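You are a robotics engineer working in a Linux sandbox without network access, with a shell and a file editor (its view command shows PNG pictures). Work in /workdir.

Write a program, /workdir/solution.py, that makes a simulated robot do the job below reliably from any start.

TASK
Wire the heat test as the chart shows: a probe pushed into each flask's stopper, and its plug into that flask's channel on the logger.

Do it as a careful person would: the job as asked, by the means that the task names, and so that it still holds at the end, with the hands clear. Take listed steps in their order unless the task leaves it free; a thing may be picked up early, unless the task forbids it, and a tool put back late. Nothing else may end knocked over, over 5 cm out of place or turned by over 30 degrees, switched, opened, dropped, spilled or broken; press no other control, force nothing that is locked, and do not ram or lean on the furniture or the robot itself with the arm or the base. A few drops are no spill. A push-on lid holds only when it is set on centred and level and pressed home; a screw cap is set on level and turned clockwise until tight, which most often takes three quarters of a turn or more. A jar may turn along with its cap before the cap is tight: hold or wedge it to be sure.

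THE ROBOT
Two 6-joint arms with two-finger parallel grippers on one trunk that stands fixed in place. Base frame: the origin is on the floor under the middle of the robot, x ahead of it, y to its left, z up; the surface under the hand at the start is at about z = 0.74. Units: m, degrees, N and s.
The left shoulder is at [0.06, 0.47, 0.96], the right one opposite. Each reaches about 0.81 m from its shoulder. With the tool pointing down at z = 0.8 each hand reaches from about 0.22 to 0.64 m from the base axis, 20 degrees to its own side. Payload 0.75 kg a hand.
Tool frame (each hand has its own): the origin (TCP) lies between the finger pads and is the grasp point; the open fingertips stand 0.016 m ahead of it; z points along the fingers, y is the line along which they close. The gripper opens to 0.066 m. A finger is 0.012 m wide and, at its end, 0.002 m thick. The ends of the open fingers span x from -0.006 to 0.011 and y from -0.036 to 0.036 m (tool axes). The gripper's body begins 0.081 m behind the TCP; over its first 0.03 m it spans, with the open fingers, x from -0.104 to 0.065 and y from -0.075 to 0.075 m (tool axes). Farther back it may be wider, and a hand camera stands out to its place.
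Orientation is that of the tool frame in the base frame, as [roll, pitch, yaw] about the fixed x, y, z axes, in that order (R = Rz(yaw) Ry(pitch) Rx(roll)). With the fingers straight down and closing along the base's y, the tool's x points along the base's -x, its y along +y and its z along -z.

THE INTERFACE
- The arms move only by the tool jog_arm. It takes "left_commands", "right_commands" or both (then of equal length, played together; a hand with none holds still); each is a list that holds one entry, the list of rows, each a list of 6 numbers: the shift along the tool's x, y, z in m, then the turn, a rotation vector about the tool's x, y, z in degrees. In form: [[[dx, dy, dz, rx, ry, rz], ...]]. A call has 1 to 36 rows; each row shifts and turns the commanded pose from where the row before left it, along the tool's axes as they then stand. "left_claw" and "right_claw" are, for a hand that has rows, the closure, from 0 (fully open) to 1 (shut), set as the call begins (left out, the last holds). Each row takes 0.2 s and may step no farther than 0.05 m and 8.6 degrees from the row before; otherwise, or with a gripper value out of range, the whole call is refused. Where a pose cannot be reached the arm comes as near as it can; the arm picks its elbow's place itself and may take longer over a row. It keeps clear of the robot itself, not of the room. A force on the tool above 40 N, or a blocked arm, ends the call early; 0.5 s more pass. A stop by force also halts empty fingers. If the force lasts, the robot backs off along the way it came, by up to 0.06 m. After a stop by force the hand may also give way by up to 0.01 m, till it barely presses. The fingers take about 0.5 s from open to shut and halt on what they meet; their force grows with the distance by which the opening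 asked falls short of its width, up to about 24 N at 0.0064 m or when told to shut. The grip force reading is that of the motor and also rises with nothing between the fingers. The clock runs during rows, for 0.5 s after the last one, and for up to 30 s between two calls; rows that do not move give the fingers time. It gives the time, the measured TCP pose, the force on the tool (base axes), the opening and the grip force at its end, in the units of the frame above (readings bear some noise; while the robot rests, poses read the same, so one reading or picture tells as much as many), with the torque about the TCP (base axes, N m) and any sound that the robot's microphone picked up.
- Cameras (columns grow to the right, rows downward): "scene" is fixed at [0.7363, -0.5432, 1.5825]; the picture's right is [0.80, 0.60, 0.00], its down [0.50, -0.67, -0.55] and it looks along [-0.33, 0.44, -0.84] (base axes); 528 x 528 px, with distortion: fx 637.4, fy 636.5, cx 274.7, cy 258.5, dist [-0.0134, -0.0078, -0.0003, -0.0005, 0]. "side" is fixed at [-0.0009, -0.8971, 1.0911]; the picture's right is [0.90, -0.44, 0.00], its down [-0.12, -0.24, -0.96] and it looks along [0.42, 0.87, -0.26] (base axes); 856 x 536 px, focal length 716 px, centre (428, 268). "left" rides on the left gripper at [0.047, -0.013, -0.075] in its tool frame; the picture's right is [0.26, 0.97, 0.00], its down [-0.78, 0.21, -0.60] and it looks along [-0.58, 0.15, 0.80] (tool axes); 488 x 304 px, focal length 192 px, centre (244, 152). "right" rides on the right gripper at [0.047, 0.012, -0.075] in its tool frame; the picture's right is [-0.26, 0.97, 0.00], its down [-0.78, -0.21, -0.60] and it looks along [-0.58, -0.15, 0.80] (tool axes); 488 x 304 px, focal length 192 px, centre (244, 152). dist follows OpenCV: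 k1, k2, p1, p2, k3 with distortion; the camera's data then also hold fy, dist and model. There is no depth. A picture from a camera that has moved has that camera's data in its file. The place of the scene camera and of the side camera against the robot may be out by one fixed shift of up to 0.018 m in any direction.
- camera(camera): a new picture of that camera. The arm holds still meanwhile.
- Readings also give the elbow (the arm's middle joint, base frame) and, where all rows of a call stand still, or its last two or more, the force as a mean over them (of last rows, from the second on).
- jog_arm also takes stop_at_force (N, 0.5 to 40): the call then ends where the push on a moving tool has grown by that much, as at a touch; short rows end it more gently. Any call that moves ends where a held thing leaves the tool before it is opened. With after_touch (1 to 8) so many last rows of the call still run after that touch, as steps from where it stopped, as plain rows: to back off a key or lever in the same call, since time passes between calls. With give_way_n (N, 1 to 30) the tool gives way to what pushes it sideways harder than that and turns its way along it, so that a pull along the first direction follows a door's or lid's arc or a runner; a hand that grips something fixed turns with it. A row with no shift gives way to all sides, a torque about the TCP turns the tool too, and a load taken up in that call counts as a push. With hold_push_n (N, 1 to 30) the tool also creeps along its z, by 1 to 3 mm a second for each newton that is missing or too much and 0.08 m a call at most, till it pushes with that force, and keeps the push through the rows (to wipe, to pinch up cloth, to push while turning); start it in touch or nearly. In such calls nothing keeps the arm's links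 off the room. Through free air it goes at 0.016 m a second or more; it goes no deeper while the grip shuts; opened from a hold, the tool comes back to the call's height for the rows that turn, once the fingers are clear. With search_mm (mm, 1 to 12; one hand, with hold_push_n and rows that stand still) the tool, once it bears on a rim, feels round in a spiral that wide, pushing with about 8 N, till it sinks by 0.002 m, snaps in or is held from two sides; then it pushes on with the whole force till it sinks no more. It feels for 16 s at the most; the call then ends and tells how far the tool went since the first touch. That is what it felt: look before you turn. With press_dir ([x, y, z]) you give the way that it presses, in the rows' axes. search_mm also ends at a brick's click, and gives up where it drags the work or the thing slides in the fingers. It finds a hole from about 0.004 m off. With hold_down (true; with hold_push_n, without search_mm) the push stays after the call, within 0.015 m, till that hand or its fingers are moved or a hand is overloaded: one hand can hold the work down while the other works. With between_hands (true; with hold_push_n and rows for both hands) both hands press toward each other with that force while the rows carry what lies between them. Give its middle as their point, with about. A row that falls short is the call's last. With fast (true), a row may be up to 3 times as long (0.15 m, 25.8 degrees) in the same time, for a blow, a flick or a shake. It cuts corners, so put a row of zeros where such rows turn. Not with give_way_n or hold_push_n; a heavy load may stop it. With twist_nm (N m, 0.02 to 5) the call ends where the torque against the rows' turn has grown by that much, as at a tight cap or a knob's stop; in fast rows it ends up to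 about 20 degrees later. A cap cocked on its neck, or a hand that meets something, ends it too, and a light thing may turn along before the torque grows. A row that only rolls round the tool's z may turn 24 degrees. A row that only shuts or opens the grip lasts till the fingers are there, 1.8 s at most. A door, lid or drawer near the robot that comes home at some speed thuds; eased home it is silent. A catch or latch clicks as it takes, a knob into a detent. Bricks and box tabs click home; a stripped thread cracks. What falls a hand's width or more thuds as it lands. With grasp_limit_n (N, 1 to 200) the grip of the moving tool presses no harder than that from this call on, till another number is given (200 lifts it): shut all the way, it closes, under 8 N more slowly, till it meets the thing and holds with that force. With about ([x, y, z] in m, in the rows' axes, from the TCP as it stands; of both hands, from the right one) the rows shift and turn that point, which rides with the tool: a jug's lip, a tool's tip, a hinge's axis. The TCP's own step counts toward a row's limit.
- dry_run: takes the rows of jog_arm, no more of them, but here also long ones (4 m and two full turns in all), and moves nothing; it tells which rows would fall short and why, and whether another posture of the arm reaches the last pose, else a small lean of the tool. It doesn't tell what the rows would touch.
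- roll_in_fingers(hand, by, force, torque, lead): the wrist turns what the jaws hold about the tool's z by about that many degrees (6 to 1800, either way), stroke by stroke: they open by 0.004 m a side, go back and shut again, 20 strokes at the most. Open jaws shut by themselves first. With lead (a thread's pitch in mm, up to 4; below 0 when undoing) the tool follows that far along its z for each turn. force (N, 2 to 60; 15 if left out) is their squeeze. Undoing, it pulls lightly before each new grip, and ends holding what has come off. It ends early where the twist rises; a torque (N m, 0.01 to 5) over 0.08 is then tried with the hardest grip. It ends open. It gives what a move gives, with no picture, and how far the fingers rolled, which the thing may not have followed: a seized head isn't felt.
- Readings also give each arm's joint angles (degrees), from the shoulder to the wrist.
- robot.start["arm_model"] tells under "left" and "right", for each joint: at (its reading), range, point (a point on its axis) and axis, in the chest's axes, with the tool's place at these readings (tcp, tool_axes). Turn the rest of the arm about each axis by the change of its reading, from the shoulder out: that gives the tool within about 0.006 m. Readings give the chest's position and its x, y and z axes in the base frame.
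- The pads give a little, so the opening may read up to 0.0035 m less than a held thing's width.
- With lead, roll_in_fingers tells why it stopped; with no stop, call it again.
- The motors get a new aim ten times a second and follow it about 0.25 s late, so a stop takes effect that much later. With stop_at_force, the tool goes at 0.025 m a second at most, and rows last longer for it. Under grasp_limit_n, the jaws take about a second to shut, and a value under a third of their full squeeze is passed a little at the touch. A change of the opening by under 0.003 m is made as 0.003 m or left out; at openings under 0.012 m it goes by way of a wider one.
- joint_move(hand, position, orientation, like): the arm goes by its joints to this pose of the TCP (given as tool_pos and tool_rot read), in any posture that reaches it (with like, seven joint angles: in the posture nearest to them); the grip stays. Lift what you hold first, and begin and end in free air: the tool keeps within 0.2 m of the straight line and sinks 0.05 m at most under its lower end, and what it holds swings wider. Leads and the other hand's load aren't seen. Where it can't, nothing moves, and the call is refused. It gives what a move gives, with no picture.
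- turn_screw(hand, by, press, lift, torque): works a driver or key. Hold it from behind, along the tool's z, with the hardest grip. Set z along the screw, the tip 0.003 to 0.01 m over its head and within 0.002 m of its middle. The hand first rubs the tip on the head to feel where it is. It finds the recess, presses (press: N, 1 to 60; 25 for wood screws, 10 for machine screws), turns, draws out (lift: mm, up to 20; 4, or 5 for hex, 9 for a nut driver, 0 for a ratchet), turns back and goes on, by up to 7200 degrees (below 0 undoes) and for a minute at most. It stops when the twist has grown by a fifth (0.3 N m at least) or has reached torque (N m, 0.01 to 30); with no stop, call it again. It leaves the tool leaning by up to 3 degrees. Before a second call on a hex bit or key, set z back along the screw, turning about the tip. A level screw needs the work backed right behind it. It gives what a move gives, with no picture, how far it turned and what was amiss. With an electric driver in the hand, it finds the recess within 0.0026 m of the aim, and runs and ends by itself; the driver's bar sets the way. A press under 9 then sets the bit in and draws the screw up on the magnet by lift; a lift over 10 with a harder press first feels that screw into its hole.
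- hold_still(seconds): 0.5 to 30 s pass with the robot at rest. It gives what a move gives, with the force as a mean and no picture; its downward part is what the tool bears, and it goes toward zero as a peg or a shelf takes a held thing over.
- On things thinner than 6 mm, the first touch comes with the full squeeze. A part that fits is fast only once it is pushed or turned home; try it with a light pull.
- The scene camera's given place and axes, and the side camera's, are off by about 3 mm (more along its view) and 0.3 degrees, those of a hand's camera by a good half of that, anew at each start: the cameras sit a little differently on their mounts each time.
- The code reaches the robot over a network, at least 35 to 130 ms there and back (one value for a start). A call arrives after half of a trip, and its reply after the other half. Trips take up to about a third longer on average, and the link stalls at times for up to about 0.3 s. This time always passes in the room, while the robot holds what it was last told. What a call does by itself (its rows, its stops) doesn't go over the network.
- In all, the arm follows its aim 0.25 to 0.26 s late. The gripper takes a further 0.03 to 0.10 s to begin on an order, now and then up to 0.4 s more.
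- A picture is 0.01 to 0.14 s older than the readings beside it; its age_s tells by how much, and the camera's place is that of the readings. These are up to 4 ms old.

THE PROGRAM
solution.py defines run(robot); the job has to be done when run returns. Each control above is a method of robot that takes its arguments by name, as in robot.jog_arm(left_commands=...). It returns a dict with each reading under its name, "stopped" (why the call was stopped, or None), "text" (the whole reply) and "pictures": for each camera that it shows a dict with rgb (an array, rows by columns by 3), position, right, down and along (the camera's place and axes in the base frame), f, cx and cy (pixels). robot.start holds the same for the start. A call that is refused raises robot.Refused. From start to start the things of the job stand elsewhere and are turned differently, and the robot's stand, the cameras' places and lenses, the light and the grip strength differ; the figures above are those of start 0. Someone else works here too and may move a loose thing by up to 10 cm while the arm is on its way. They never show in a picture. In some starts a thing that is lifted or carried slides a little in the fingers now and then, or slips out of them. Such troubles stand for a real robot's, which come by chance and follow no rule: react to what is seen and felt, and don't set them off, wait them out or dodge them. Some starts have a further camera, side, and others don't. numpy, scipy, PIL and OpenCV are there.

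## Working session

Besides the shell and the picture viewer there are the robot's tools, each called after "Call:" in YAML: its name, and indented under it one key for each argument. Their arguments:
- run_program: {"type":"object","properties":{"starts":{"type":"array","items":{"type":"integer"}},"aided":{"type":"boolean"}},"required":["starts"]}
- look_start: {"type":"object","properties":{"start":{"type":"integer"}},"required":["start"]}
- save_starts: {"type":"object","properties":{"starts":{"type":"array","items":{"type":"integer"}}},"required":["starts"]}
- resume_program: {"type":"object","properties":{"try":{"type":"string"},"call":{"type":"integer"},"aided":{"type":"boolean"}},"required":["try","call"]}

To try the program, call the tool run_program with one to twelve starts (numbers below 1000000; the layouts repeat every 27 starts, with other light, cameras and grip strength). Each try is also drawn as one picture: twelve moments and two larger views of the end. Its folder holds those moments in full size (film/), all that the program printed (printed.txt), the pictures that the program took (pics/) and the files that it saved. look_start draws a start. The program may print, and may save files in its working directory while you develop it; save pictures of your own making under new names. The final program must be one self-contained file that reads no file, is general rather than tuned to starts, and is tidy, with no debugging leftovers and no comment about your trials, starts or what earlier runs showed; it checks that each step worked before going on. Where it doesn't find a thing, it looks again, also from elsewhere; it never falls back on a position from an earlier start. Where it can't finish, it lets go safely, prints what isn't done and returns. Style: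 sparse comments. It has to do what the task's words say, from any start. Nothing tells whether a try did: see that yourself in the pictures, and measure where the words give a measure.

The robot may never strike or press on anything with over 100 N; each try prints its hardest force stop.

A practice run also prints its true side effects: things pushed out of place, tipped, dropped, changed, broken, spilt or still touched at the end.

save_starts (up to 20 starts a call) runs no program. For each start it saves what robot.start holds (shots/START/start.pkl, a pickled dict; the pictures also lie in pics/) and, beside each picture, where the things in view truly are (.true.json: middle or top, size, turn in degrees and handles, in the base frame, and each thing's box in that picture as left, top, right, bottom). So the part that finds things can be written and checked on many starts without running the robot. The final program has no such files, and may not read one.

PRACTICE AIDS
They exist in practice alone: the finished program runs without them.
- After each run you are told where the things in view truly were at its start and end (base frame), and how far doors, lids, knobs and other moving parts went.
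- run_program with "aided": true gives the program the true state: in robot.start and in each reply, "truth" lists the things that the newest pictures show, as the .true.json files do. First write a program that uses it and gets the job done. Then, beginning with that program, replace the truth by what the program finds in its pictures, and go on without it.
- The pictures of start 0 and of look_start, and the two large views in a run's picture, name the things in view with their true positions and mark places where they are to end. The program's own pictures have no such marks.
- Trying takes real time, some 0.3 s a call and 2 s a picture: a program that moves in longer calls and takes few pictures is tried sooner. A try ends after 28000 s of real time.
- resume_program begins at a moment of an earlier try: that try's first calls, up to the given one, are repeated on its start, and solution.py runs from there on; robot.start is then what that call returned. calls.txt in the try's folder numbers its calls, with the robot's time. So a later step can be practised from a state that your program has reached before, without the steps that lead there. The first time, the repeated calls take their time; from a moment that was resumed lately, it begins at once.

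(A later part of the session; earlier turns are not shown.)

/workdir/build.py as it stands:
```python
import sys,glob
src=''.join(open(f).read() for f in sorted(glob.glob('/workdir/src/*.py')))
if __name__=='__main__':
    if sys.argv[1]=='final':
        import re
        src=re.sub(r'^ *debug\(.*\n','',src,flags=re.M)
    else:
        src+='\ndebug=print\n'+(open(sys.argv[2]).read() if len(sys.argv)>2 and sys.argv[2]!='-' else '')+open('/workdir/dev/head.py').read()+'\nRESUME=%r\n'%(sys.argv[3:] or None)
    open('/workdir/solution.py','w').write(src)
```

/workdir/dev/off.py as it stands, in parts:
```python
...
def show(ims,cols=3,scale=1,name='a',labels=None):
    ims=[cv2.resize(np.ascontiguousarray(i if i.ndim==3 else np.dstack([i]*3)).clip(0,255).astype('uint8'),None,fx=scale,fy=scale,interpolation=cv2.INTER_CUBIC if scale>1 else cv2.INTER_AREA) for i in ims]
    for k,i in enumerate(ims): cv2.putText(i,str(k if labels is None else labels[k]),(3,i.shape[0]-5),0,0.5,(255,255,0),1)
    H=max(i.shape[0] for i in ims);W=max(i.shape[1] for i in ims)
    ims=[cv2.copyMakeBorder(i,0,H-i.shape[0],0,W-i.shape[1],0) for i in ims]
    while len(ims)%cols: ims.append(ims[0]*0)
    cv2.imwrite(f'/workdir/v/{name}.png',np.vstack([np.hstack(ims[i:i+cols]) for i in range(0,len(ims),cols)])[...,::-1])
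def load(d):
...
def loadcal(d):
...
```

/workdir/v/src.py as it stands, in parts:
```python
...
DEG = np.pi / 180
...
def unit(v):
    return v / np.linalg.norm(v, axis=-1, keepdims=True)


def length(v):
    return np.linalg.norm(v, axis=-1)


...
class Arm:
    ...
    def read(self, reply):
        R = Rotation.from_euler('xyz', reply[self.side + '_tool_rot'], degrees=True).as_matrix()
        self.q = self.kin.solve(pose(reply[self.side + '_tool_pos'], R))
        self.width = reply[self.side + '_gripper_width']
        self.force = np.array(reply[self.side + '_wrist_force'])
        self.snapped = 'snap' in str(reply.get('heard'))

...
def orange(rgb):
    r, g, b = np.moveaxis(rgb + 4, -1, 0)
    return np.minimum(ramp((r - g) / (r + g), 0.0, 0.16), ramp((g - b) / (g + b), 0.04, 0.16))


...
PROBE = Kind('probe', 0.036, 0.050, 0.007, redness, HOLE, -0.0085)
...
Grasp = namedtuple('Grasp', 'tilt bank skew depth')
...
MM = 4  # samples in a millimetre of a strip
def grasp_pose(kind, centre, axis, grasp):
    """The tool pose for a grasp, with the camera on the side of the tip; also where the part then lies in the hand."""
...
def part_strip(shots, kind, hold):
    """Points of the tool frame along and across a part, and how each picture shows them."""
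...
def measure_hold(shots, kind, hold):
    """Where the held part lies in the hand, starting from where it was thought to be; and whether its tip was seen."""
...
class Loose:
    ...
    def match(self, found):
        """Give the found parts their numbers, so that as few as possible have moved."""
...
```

View /workdir/v/a.png

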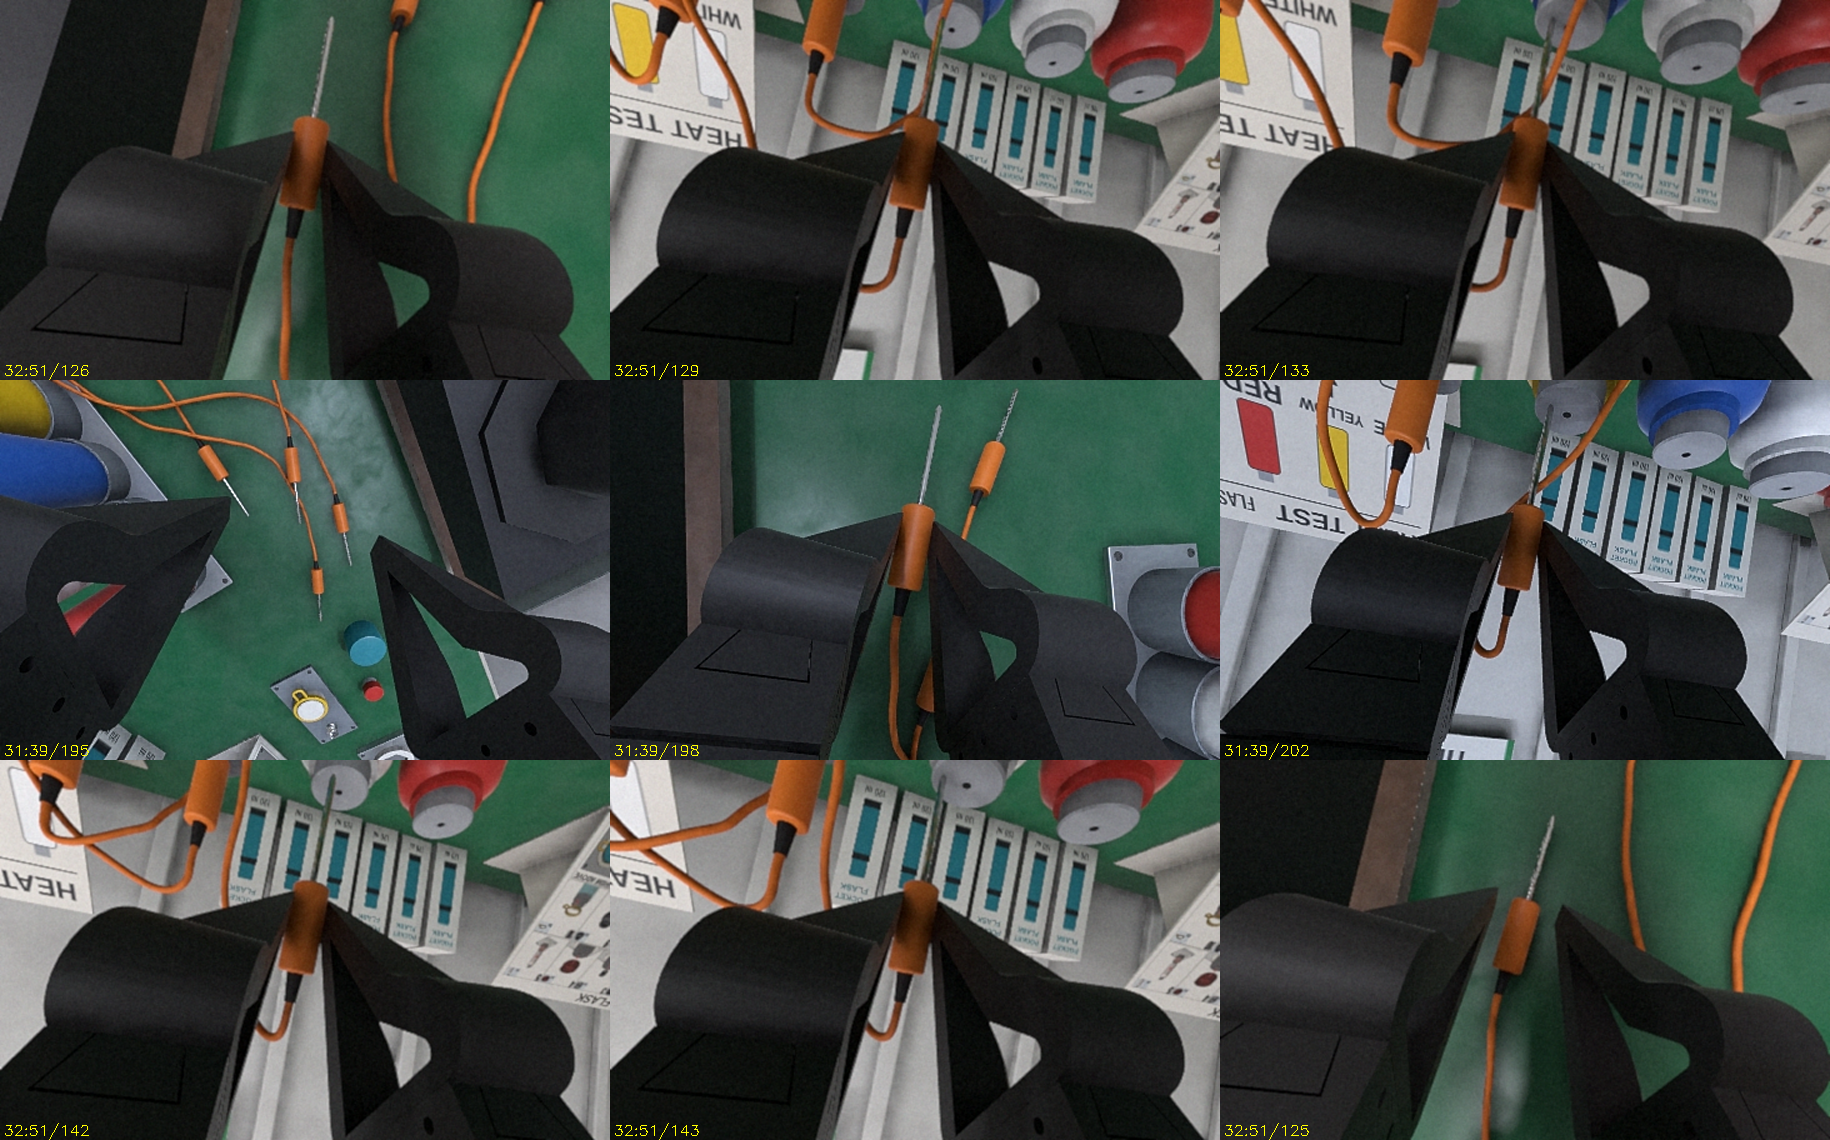

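```bash
cd /workdir && grep -h "holes" runs/03[12]_*/out.txt | cut -c1-100; cat > dev/t37.py <<'EOF'
# collect probe line-up pictures with the hold in force, by replaying with the source of that run
import sys,re,glob,pickle
exec(open('/workdir/dev/off.py').read())
out=[]
for d in sorted(glob.glob('/workdir/runs/03[12]_*')):
    name=d.split('/')[-1]; tag='%d:%s'%(int(name[:3]),name.split('start')[1])
    r,arms,shots=loadcal(tag)
    for l in open(d+'/out.txt'):
        m=re.match(r'\[c(\d+) p(\d+)\] spots',l)
        if m and shots[int(m[2])-1].arm.side=='left':
            p=int(m[2]); ss=shots[p-3:p]; h=grasp_pose(PROBE,Z,X,Grasp(42*DEG,0,0,0.0055))[1]
            debug=lambda *a:None
            try: h=measure_hold(ss,PROBE,h)[0]
            except Trouble: continue
            rgb=part_strip(ss,PROBE,h)[1]
            out.append((tag,p,rgb.astype(np.uint8)))
pickle.dump(out,open('/workdir/v/strips.pkl','wb')); print(len(out),out[0][2].shape)
EOF
OMP_NUM_THREADS=1 python3 dev/t37.py
```

```text
[c56 p26] holes [0.177, 0.175, 0.17, 0.166, 0.162, 0.095, 0.072, 0.067]
[c56 p26] holes [0.165, 0.165, 0.161, 0.153, 0.146, 0.071, 0.069, 0.05]
[c56 p26] holes [0.174, 0.172, 0.171, 0.162, 0.138, 0.066, 0.065, 0.062]
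[c56 p26] holes [0.177, 0.177, 0.174, 0.172, 0.163, 0.089, 0.071, 0.059]
[c56 p26] holes [0.171, 0.17, 0.164, 0.163, 0.156, 0.076, 0.066, 0.063]
[c56 p26] holes [0.18, 0.179, 0.177, 0.174, 0.172, 0.077, 0.066, 0.061]
[c56 p26] holes [0.171, 0.168, 0.163, 0.158, 0.143, 0.09, 0.064, 0.055]
[c56 p26] holes [0.178, 0.177, 0.173, 0.172, 0.157, 0.058, 0.057, 0.055]
[c56 p26] holes [0.181, 0.179, 0.178, 0.172, 0.152, 0.068, 0.065, 0.065]
[c56 p26] holes [0.172, 0.171, 0.166, 0.155, 0.131, 0.061, 0.045, 0.044]
[c56 p26] holes [0.178, 0.168, 0.166, 0.145, 0.107, 0.102, 0.089, 0.073]
[c106 p50] holes [0.174, 0.168, 0.168, 0.167, 0.165, 0.077, 0.073, 0.061]
[c56 p26] holes [0.17, 0.169, 0.169, 0.166, 0.164, 0.075, 0.058, 0.058]
101 (624, 97, 3, 3)
```

```bash
cd /workdir && cat > dev/t38.py <<'EOF'
exec(open('/workdir/dev/off.py').read())
out=pickle.load(open('/workdir/v/strips.pkl','rb'))
res=[]
for tag,p,rgb in out:
    rgb=rgb.astype(np.float32)
    own=np.median(rgb[45*MM:70*MM,10*MM:14*MM].reshape(-1,3),0)
    seg=rgb[80*MM:130*MM]
    lead=orange(seg)*(length(unit(seg+4)-unit(own+4))<0.13)
    lanes=ndimage.minimum_filter(lead,(3,3,1)).max(0)  # lane, shot
    v=np.array([lanes[a*MM:b*MM].mean(0) for a,b in((4,9),(15,20))])
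    res.append((np.median(v,1),tag,p,own,v))
res.sort(key=lambda r:-r[0][1])
for r in res[:14]: print(r[1],r[2],r[0].round(2),r[3],r[4].round(2).tolist())
print('other side',[(r[1],r[2],r[0].round(2).tolist()) for r in res if r[0][0]>0.3])
D={(t,p):x for t,p,x in out}
show([np.hstack([D[r[1],r[2]][:,:,k] for k in range(3)])[::-1] for r in res[:12]],6,1,labels=['%s/%d'%r[1:3] for r in res[:12]])
EOF
OMP_NUM_THREADS=1 python3 dev/t38.py
```

```text
31:43 123 [0.5 1. ] [86. 44. 16.] [[0.5, 0.8500000238418579, 0.15000000596046448], [1.0, 1.0, 1.0]]
32:46 191 [1. 1.] [100.  49.  18.] [[1.0, 0.44999998807907104, 1.0], [1.0, 0.0, 1.0]]
32:46 217 [1. 1.] [134.  65.  24.] [[1.0, 0.15000000596046448, 1.0], [1.0, 0.0, 1.0]]
32:46 220 [1. 1.] [132.  64.  22.] [[1.0, 0.15000000596046448, 1.0], [1.0, 0.0, 1.0]]
32:46 223 [1. 1.] [126.  62.  21.] [[1.0, 0.0, 1.0], [1.0, 0.0, 1.0]]
32:46 229 [1. 1.] [117.  57.  20.] [[1.0, 0.0, 1.0], [1.0, 0.0, 1.0]]
32:46 236 [1. 1.] [138.  68.  25.] [[1.0, 0.30000001192092896, 1.0], [1.0, 0.0, 1.0]]
32:48 148 [0. 1.] [69. 34. 12.] [[0.0, 0.0, 0.0], [1.0, 1.0, 0.44999998807907104]]
32:49 193 [0.8 1. ] [81. 41. 15.] [[0.800000011920929, 0.800000011920929, 0.8500000238418579], [1.0, 1.0, 1.0]]
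32:46 210 [1.   0.95] [107.  53.  21.] [[1.0, 0.0, 1.0], [0.949999988079071, 0.0, 1.0]]
32:46 185 [1.  0.9] [113.  56.  22.] [[1.0, 0.0, 1.0], [0.8999999761581421, 0.0, 1.0]]
32:46 201 [1.   0.85] [116.  58.  23.] [[1.0, 0.0, 1.0], [0.8500000238418579, 0.0, 0.8500000238418579]]
32:46 207 [1.   0.85] [107.  53.  21.] [[1.0, 0.0, 1.0], [0.8500000238418579, 0.0, 1.0]]
32:46 179 [1.  0.8] [115.  57.  22.] [[1.0, 0.0, 1.0], [0.8999999761581421, 0.0, 0.800000011920929]]
other side [('31:43', 123, [0.5, 1.0]), ('32:46', 191, [1.0, 1.0]), ('32:46', 217, [1.0, 1.0]), ('32:46', 220, [1.0, 1.0]), ('32:46', 223, [1.0, 1.0]), ('32:46', 229, [1.0, 1.0]), ('32:46', 236, [1.0, 1.0]), ('32:49', 193, [0.800000011920929, 1.0]), ('32:46', 210, [1.0, 0.949999988079071]), ('32:46', 185, [1.0, 0.8999999761581421]), ('32:46', 201, [1.0, 0.8500000238418579]), ('32:46', 207, [1.0, 0.8500000238418579]), ('32:46', 179, [1.0, 0.800000011920929]), ('32:46', 182, [1.0, 0.800000011920929]), ('32:46', 204, [1.0, 0.800000011920929]), ('32:46', 188, [1.0, 0.699999988079071]), ('32:46', 198, [1.0, 0.550000011920929]), ('32:44', 119, [1.0, 0.5]), ('32:46', 226, [1.0, 0.5]), ('31:43', 119, [1.0, 0.44999998807907104]), ('32:46', 239, [1.0, 0.44999998807907104]), ('32:44', 110, [1.0, 0.25]), ('32:49', 222, [1.0, 0.05000000074505806]), ('31:39', 201, [1.0, 0.0]), ('31:43', 110, [0.6000000238418579, 0.0]), ('32:44', 107, [1.0, 0.0]), ('32:45', 114, [1.0, 0.0]), ('32:49', 219, [1.0, 0.0]), ('32:49', 225, [1.0, 0.0]), ('32:49', 228, [1.0, 0.0]), ('32:49', 235, [0.949999988079071, 0.0]), ('32:52', 146, [0.550000011920929, 0.0]), ('32:53', 127, [0.550000011920929, 0.0])]
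```

```bash
cd /workdir && wc -l src/*.py && cat src/a_geom.py src/b_arm.py src/c_shot.py
```

```text
   85 src/a_geom.py
  172 src/b_arm.py
  154 src/c_shot.py
  279 src/d_find.py
  115 src/d_read.py
  204 src/e_room.py
  211 src/f_grasp.py
  192 src/g_fit.py
  197 src/h_loose.py
  194 src/i_job.py
 1803 total
"""Wires the heat test: each lead's plug into a logger channel, its probe into that channel's flask."""
from collections import Counter, defaultdict, namedtuple

import cv2
import numpy as np
from scipy import ndimage
from scipy.optimize import least_squares, linear_sum_assignment
from scipy.spatial import KDTree
from scipy.spatial.transform import Rotation
from scipy.special import expit

X, Y, Z = np.eye(3)
DEG = np.pi / 180


class Trouble(Exception):
    """A step did not work out."""


def unit(v):
    return v / np.linalg.norm(v, axis=-1, keepdims=True)


def length(v):
    return np.linalg.norm(v, axis=-1)


def heading(angle):
    return np.stack([np.cos(angle), np.sin(angle), 0 * np.asarray(angle)], -1)


def wrap(angle):
    return (angle + np.pi) % (2 * np.pi) - np.pi


def turn(axis, angle):
    """Rotation matrices about one unit axis."""
    k = np.cross(np.eye(3), axis)
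    angle = np.asarray(angle, float)[..., None, None]
    return np.eye(3) + np.sin(angle) * k + (1 - np.cos(angle)) * (k @ k)


def rotation(vector):
    return Rotation.from_rotvec(vector).as_matrix()


def rotation_vector(R):
    return Rotation.from_matrix(R).as_rotvec()


def pose(p, R=np.eye(3)):
    p = np.asarray(p, float)
    T = np.zeros(np.broadcast_shapes(p.shape[:-1], R.shape[:-2]) + (4, 4))
    T[..., :3, :3], T[..., :3, 3], T[..., 3, 3] = R, p, 1
    return T


def inverse(T):
    R = np.swapaxes(T[..., :3, :3], -1, -2)
    return pose(-(R @ T[..., :3, 3:])[..., 0], R)


def apply(T, points):
    return np.asarray(points) @ np.swapaxes(T[..., :3, :3], -1, -2) + (
        T[..., None, :3, 3] if T.ndim > 2 and np.ndim(points) > 1 else T[..., :3, 3])


def shifted(T, by):
    return pose(by) @ T


def backed_off(T, height):
    """The higher tool pose from which the hand comes down without moving along its line of closing."""
    across = T[..., :3, 1]
    return shifted(T, height * unit(Z - across * across[..., 2:]))


def placed(tool_point, at, R):
    """The tool pose with orientation R that puts a point of the tool frame at a place."""
    return pose(at - R @ tool_point, R)


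def aimed(yaw, tilt, bank=0.0):
    """Fingers down, then tilted forward, banked and yawed."""
    return turn(Z, yaw) @ turn(X, bank) @ turn(Y, -np.asarray(tilt)) @ np.diag([-1.0, 1, -1])


class Kinematics:
    """Closed-form model of one arm; angles are waist, shoulder, elbow, roll, pitch, roll."""
    SIGN = np.array([-1, 1, 1, -1, 1, -1])
    FLANGE = turn(Y, np.pi / 2)

    def __init__(self, model, chest):
        moving = [i for i, (low, high) in enumerate(model['range']) if high > low]
        points = np.array(model['point'])[moving] + chest
        tool = pose(model['tcp'] + chest, np.array(model['tool_axes']).T)
        self.shoulder = points[1]
        self.links = length(np.diff([points[1], points[2], points[4], tool[:3, 3]], axis=0))
        zero = self.solve(tool) - self.SIGN * np.radians(model['at'])[moving]
        zero[[0, 3, 4, 5]] = 0
        limits = np.radians(model['range'])[moving] * self.SIGN[:, None] + zero[:, None]
        self.low, self.high = np.sort(limits).T

    def joints(self, q):
        """Elbow, wrist and tool pose."""
        q = np.moveaxis(q, -1, 0)
        R = turn(Z, q[0]) @ turn(Y, q[1])
        elbow = self.shoulder + self.links[0] * R[..., 0]
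        R = R @ turn(Y, q[2])
        wrist = elbow + self.links[1] * R[..., 0]
        R = R @ turn(X, q[3]) @ turn(Y, q[4]) @ turn(X, q[5])
        return elbow, wrist, pose(wrist + self.links[2] * R[..., 0], R @ self.FLANGE)

    def tool(self, q):
        return self.joints(q)[2]

    def solve(self, T):
        """Elbow-up angles with a positive wrist pitch; nan where the arm is too short."""
        a, b, c = self.links
        w = T[..., :3, 3] - c * T[..., :3, 2] - self.shoulder
        d = length(w)
        with np.errstate(invalid='ignore'):
            q0 = np.arctan2(w[..., 1], w[..., 0])
            q1 = -np.arcsin(w[..., 2] / d) - np.arccos((a * a + d * d - b * b) / (2 * a * d))
            q2 = np.arccos((d * d - a * a - b * b) / (2 * a * b))
            M = turn(Y, -q1 - q2) @ turn(Z, -q0) @ T[..., :3, :3] @ self.FLANGE.T
            return np.stack([q0, q1, q2, np.arctan2(M[..., 1, 0], -M[..., 2, 0]),
                             np.arccos(np.clip(M[..., 0, 0], -1, 1)),
                             np.arctan2(M[..., 0, 1], M[..., 0, 2])], -1)

    def room(self, q):
        """Least angle left before a joint limit, a straight elbow or a straight wrist."""
        room = np.minimum(np.minimum(q - self.low, self.high - q).min(-1),
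                          np.minimum(q[..., 2], q[..., 4]) - 8 * DEG)
        return np.nan_to_num(room, nan=-1.0)


class Arm:
    """One arm with its calibration; poses are true poses in the base frame."""
    OPENING = 0.066
    FRICTION = np.array([0.12, 0.72, 0.36, 0.18, 0.26, 0.08]) * DEG
    GIVE = np.array([0.2, 0.21, 0.19, 0.95, 0.39, 2.5]) * DEG  # for each N m

    def __init__(self, robot, side):
        self.robot, self.side = robot, side
        self.sign = 1 if side == 'left' else -1
        start = robot.start
        self.kin = Kinematics(start['arm_model'][side], np.array(start['chest position']))
        self.calibration = np.zeros(15)
        self.read(start)
        self.aim = self.q.copy()
        self.drag = np.zeros(6)
        self.mount = self.lens = None
        self.trail, self.offsets = [], []

    def read(self, reply):
        R = Rotation.from_euler('xyz', reply[self.side + '_tool_rot'], degrees=True).as_matrix()
        self.q = self.kin.solve(pose(reply[self.side + '_tool_pos'], R))
        self.width = reply[self.side + '_gripper_width']
        self.force = np.array(reply[self.side + '_wrist_force'])
        self.snapped = 'snap' in str(reply.get('heard'))

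    def holds(self):
        return 0.0112 < self.width < 0.0155

    def tool(self, q=None, calibration=None):
        c = self.calibration if calibration is None else calibration
        return shifted(self.kin.tool((self.q if q is None else q) + c[:6]), c[6:9])

    def eye(self, calibration=None):
        """The camera's pose in the tool frame."""
        c = self.calibration if calibration is None else calibration
        return self.mount @ pose(c[9:12], rotation(c[12:]))

    def solve(self, T):
        return self.kin.solve(shifted(T, -self.calibration[6:9])) - self.calibration[:6]

    def send(self, aims, width=None):
        """Play a list of commanded joint angles."""
        options = {} if width is None else {self.side + '_claw': float(np.clip(1 - width / self.OPENING, 0, 1))}
        for first in range(0, len(aims), 36):
            part = np.array(aims[first:first + 36])
            poses = self.kin.tool(np.vstack([self.aim, part]))
            steps = inverse(poses[:-1]) @ poses[1:]
            rows = np.hstack([steps[:, :3, 3], rotation_vector(steps[:, :3, :3]) / DEG])
            lead = self.aim - self.q
            try:
                reply = self.robot.jog_arm(**{self.side + '_commands': [rows.tolist()]}, **options)
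            except self.robot.Refused as refusal:
                raise Trouble(f'a move was refused ({refusal})')
            self.read(reply)
            self.aim = part[-1]
            self.drag = np.clip(self.drag + self.aim - self.q - lead, -self.FRICTION, self.FRICTION)
            if reply['stopped']:
                self.aim, self.drag = self.q.copy(), np.zeros(6)
                raise Trouble(f"the {self.side} arm was stopped ({reply['stopped']})")

    def steps_to(self, q, step):
        """Joint-space steps from the present command to q."""
        count = 1
        while True:
            aims = np.linspace(self.aim, q, count + 1)
            T = self.kin.tool(aims)
            steps = inverse(T[:-1]) @ T[1:]
            need = max(length(steps[:, :3, 3]).max() / step, np.abs(aims[1] - aims[0]).max() / (8 * DEG),
                       length(rotation_vector(steps[:, :3, :3])).max() / min(7.5 * DEG, 5 * step))
            if need <= 1:
                return aims[1:]
            count = max(count + 1, int(count * need))

    def move(self, q, step=0.03, sag=None):
        """Go to joint angles, leading each joint by its friction and its sag."""
        if not self.kin.room(q) > -6 * DEG:
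            raise Trouble(f'a pose is out of reach of the {self.side} arm')
        error = q - self.q
        drag = self.drag + (np.sign(error) * self.FRICTION - self.drag) * np.minimum(abs(error) / (0.1 * DEG), 1)
        if sag is None:
            sag = self.sag() * (1 if abs(error).max() < 6 * DEG else 0.3)
        self.send(self.steps_to(q + drag + sag, step))
        if length(self.tool()[:3, 3] - self.tool(q)[:3, 3]) > 0.04:
            self.relax(np.clip(sag, -1.5 * DEG, 1.5 * DEG))
            raise Trouble(f'the {self.side} arm was held back')

    def glide(self, T, step=0.01):
        self.move(self.solve(T), step)

    def settle(self, T, point, within, tries=3):
        """Correct until a point of the tool frame is where this pose puts it, or the hand bears on something."""
        for _ in range(tries):
            if length(apply(self.tool(), point) - apply(T, point)) < within or self.force[2] > 9:
                break
            self.glide(T, 0.004)

    def sag(self):
        """How far the command leads the joints, friction aside."""
        return self.aim - self.q - self.drag

    def sag_under(self, point, force):
        """The further sag with which a point of the tool frame exerts a force."""
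        levers = (apply(self.tool(self.q + 1e-5 * np.eye(6)), point) - apply(self.tool(), point)) / 1e-5
        return self.GIVE * (levers @ force)

    def relax(self, sag):
        """Take back any push that the command has built up since it had this sag."""
        self.send(self.steps_to(self.q + sag, 0.012))
        self.drag = np.zeros(6)

    def jaws(self, width):
        self.send([self.aim] * 4, width)

    def shoot(self):
        picture = self.robot.camera(camera=self.side)['pictures'][self.side]
        if self.mount is None:
            self.mount = inverse(self.kin.tool(self.q)) @ camera_pose(picture)
        shot = Shot(self, picture)
        self.lens = self.lens or shot
        return shot


def camera_pose(picture):
    axes = np.c_[picture['right'], picture['down'], picture['along']]
    return pose(picture['position'], Rotation.from_matrix(axes).as_matrix())


class Shot:
    """A picture of a hand camera."""

    def __init__(self, arm, picture):
        self.arm, self.width = arm, arm.width
        self.rgb = np.asarray(picture['rgb'], np.float32)
        self.f, self.centre = picture['f'], np.array([picture['cx'] - 0.5, picture['cy'] - 0.5])
        self.q = arm.kin.solve(camera_pose(picture) @ inverse(arm.mount))
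        self.locate()

    def locate(self):
        self.tool = self.arm.tool(self.q)
        self.pose = self.tool @ self.arm.eye()
        self.origin = self.pose[:3, 3]

    def sight(self, pixels):
        """Lines of sight in the camera's frame."""
        flat = (np.asarray(pixels) - self.centre) / self.f
        return unit(np.concatenate([flat, np.ones_like(flat[..., :1])], -1))

    def rays(self, pixels):
        return self.sight(pixels) @ self.pose[:3, :3].T

    def project(self, points):
        p = (points - self.origin) @ self.pose[:3, :3]
        return self.centre + self.f * p[..., :2] / np.maximum(p[..., 2:], 1e-3)

    def at_height(self, pixels, z):
        rays = self.rays(pixels)
        return self.origin + rays * (z - self.origin[2]) / rays[..., 2:]

    def free(self, pixels):
        """Which pixels lie in the picture and clear of the fingers."""
        eye = self.arm.eye()
        rays, (x, y, z) = self.sight(pixels) @ eye[:3, :3].T, eye[:3, 3]
        near = (0.015 - 0.36 * z - x) / np.minimum(rays[..., 0] + 0.36 * rays[..., 2], -1e-3)
        far = (-0.010 + 0.36 * z - x) / np.minimum(rays[..., 0] - 0.36 * rays[..., 2], -1e-3)
        aside = np.maximum(*(abs(y + t * rays[..., 1]) - 0.08 * (0.016 - z - t * rays[..., 2]) for t in (near, far)))
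        inside = (abs(pixels - self.centre) < self.centre - 1).all(-1)
        return inside & ((z + near * rays[..., 2] > 0.021) | (aside < self.width / 2 - 0.0003))

    def sees(self, points):
        return self.free(self.project(points))

    def sample(self, points, image=None):
        """Colours where these points appear."""
        pixels = self.project(points).astype(np.float32)
        image = self.rgb if image is None else image
        grid = pixels if pixels.ndim == 3 else pixels.reshape(-1, 1, 2)
        values = cv2.remap(image, grid, None, cv2.INTER_LINEAR, borderMode=cv2.BORDER_REPLICATE)
        return values.reshape(pixels.shape[:-1] + image.shape[2:])


def features(shot):
    grey = np.sqrt(shot.rgb.mean(2) * 255).astype(np.uint8)
    sift = cv2.SIFT_create(contrastThreshold=0.02, enable_precise_upscale=True)
    points, words = sift.detectAndCompute(grey, None)
    pixels = np.array([p.pt for p in points])
    keep = shot.free(pixels) & shot.free(pixels + [0, 6]) & np.array([p.size < 9 for p in points])
    words = words[keep]
    return shot.sight(pixels[keep]), np.sqrt(words / words.sum(1, keepdims=True))


def calibrate(arms, shots):
    """Fit joint offsets, base shifts and camera mounts so that matched lines of sight meet.

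    Returns the points where they meet.
    """
    found = [features(shot) for shot in shots]
    first, second, a, b = [], [], [], []
    for i, (sights_i, words_i) in enumerate(found):
        for j, (sights_j, words_j) in enumerate(found[:i]):
            gap = np.sqrt(np.maximum(2 - 2 * words_i @ words_j.T, 0))
            best, own = gap.argmin(1), np.arange(len(gap))
            two = np.partition(gap, 1, axis=1)
            good = (two[:, 0] < 0.8 * two[:, 1]) & (gap.argmin(0)[best] == own)
            if good.sum() >= 8:
                first += [i] * good.sum()
                second += [j] * good.sum()
                a.append(sights_i[good])
                b.append(sights_j[best[good]])
    if not a:
        raise Trouble('no features to calibrate the arms')
    first, second, a, b = np.array(first), np.array(second), np.vstack(a), np.vstack(b)
    owner = np.array([arms.index(shot.arm) for shot in shots])
    q = np.array([shot.q for shot in shots])
    spread = np.tile(np.r_[np.radians([0.8, 0.4, 0.4, 2.2, 1.6, 2.8]), [0.0007] * 3,
                           0.0012, 0.0012, 0.0022, [0.18 * DEG] * 3], len(arms))

    def lines(x):
        cameras = np.zeros((len(shots), 4, 4))
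        for k, (arm, c) in enumerate(zip(arms, (x * spread).reshape(len(arms), -1))):
            cameras[owner == k] = arm.tool(q[owner == k], c) @ arm.eye(c)
        u = np.einsum('nij,nj->ni', cameras[first, :3, :3], a)
        v = np.einsum('nij,nj->ni', cameras[second, :3, :3], b)
        return cameras[first, :3, 3], cameras[second, :3, 3] - cameras[first, :3, 3], u, v

    def misses(x):
        _, base, u, v = lines(x)
        across = np.cross(base, u), np.cross(base, v)
        return shots[0].f * (across[0] * v).sum(1) / np.hypot(*map(length, across))

    x = np.zeros(len(spread))
    for scale in np.geomspace(8, 0.5, 16):
        miss = misses(x)
        slope = np.stack([(misses(x + 1e-3 * e) - miss) / 1e-3 for e in np.eye(len(x))], 1)
        weight = 1 / (1 + (miss / scale) ** 2) ** 2 / (2 * scale) ** 2
        x -= np.linalg.solve(slope.T * weight @ slope + np.eye(len(x)), slope.T * weight @ miss + x)
    for arm, c in zip(arms, (x * spread).reshape(len(arms), -1)):
        arm.calibration = c
    for shot in shots:
        shot.locate()
    agree = abs(misses(x)) < 1
    debug('calibration', len(agree), agree.sum(), np.median(abs(misses(x)[agree])), '\n', (x * spread).reshape(2, -1) / ([DEG] * 6 + [1e-3] * 6 + [DEG] * 3))
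    if min((agree & (owner[first] == k) & (owner[second] == k)).sum() for k in range(len(arms))) < 150:
        raise Trouble('too few features to calibrate the arms')
    origin, base, u, v = lines(x)
    normal = np.cross(u, v)
    depth = (np.cross(base, v) * normal).sum(1) / (normal ** 2).sum(1)
    return (origin + u * depth[:, None])[agree & (depth > 0.05) & (length(normal) > 0.15)]


def sheet(origin, down, right, size, step):
    """A grid of points on a plane."""
    rows, columns = (np.arange(0, side, step) for side in size)
    return origin + rows[:, None, None] * down + columns[:, None] * right


def level_sheet(centre, half, step):
    half = np.broadcast_to(half, 2)
    return sheet(centre - np.r_[half, 0], X, Y, 2 * half, step)


def mosaic(shots, points, count=5, room=None):
    """The look of a plane: the median of the sharpest views of each point, nan where unseen."""
    normal = unit(np.cross(points[1, 0] - points[0, 0], points[0, 1] - points[0, 0]))
    worth = np.array([shot.sees(points) * abs((points - shot.origin) @ normal) / length(points - shot.origin) ** 2
                      for shot in shots], np.float32)
    if room:
        for shot, value in zip(shots, worth):
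            value *= cv2.resize(room.in_sight(shot.origin, points[4::8, 4::8]).astype(np.float32), value.shape[::-1]) > 0.9
    best = np.argsort(-worth, 0)[:count]
    colours = np.take_along_axis(np.array([shot.sample(points) for shot in shots]), best[..., None], 0)
    seen = np.take_along_axis(worth, best, 0) > 0
    colours = np.sort(np.where(seen[..., None], colours, np.nan), 0)
    middle = np.maximum(seen.sum(0) - 1, 0)[None, ..., None] / 2
    return sum(np.take_along_axis(colours, f(middle).astype(int), 0)[0] for f in (np.floor, np.ceil)) / 2
```

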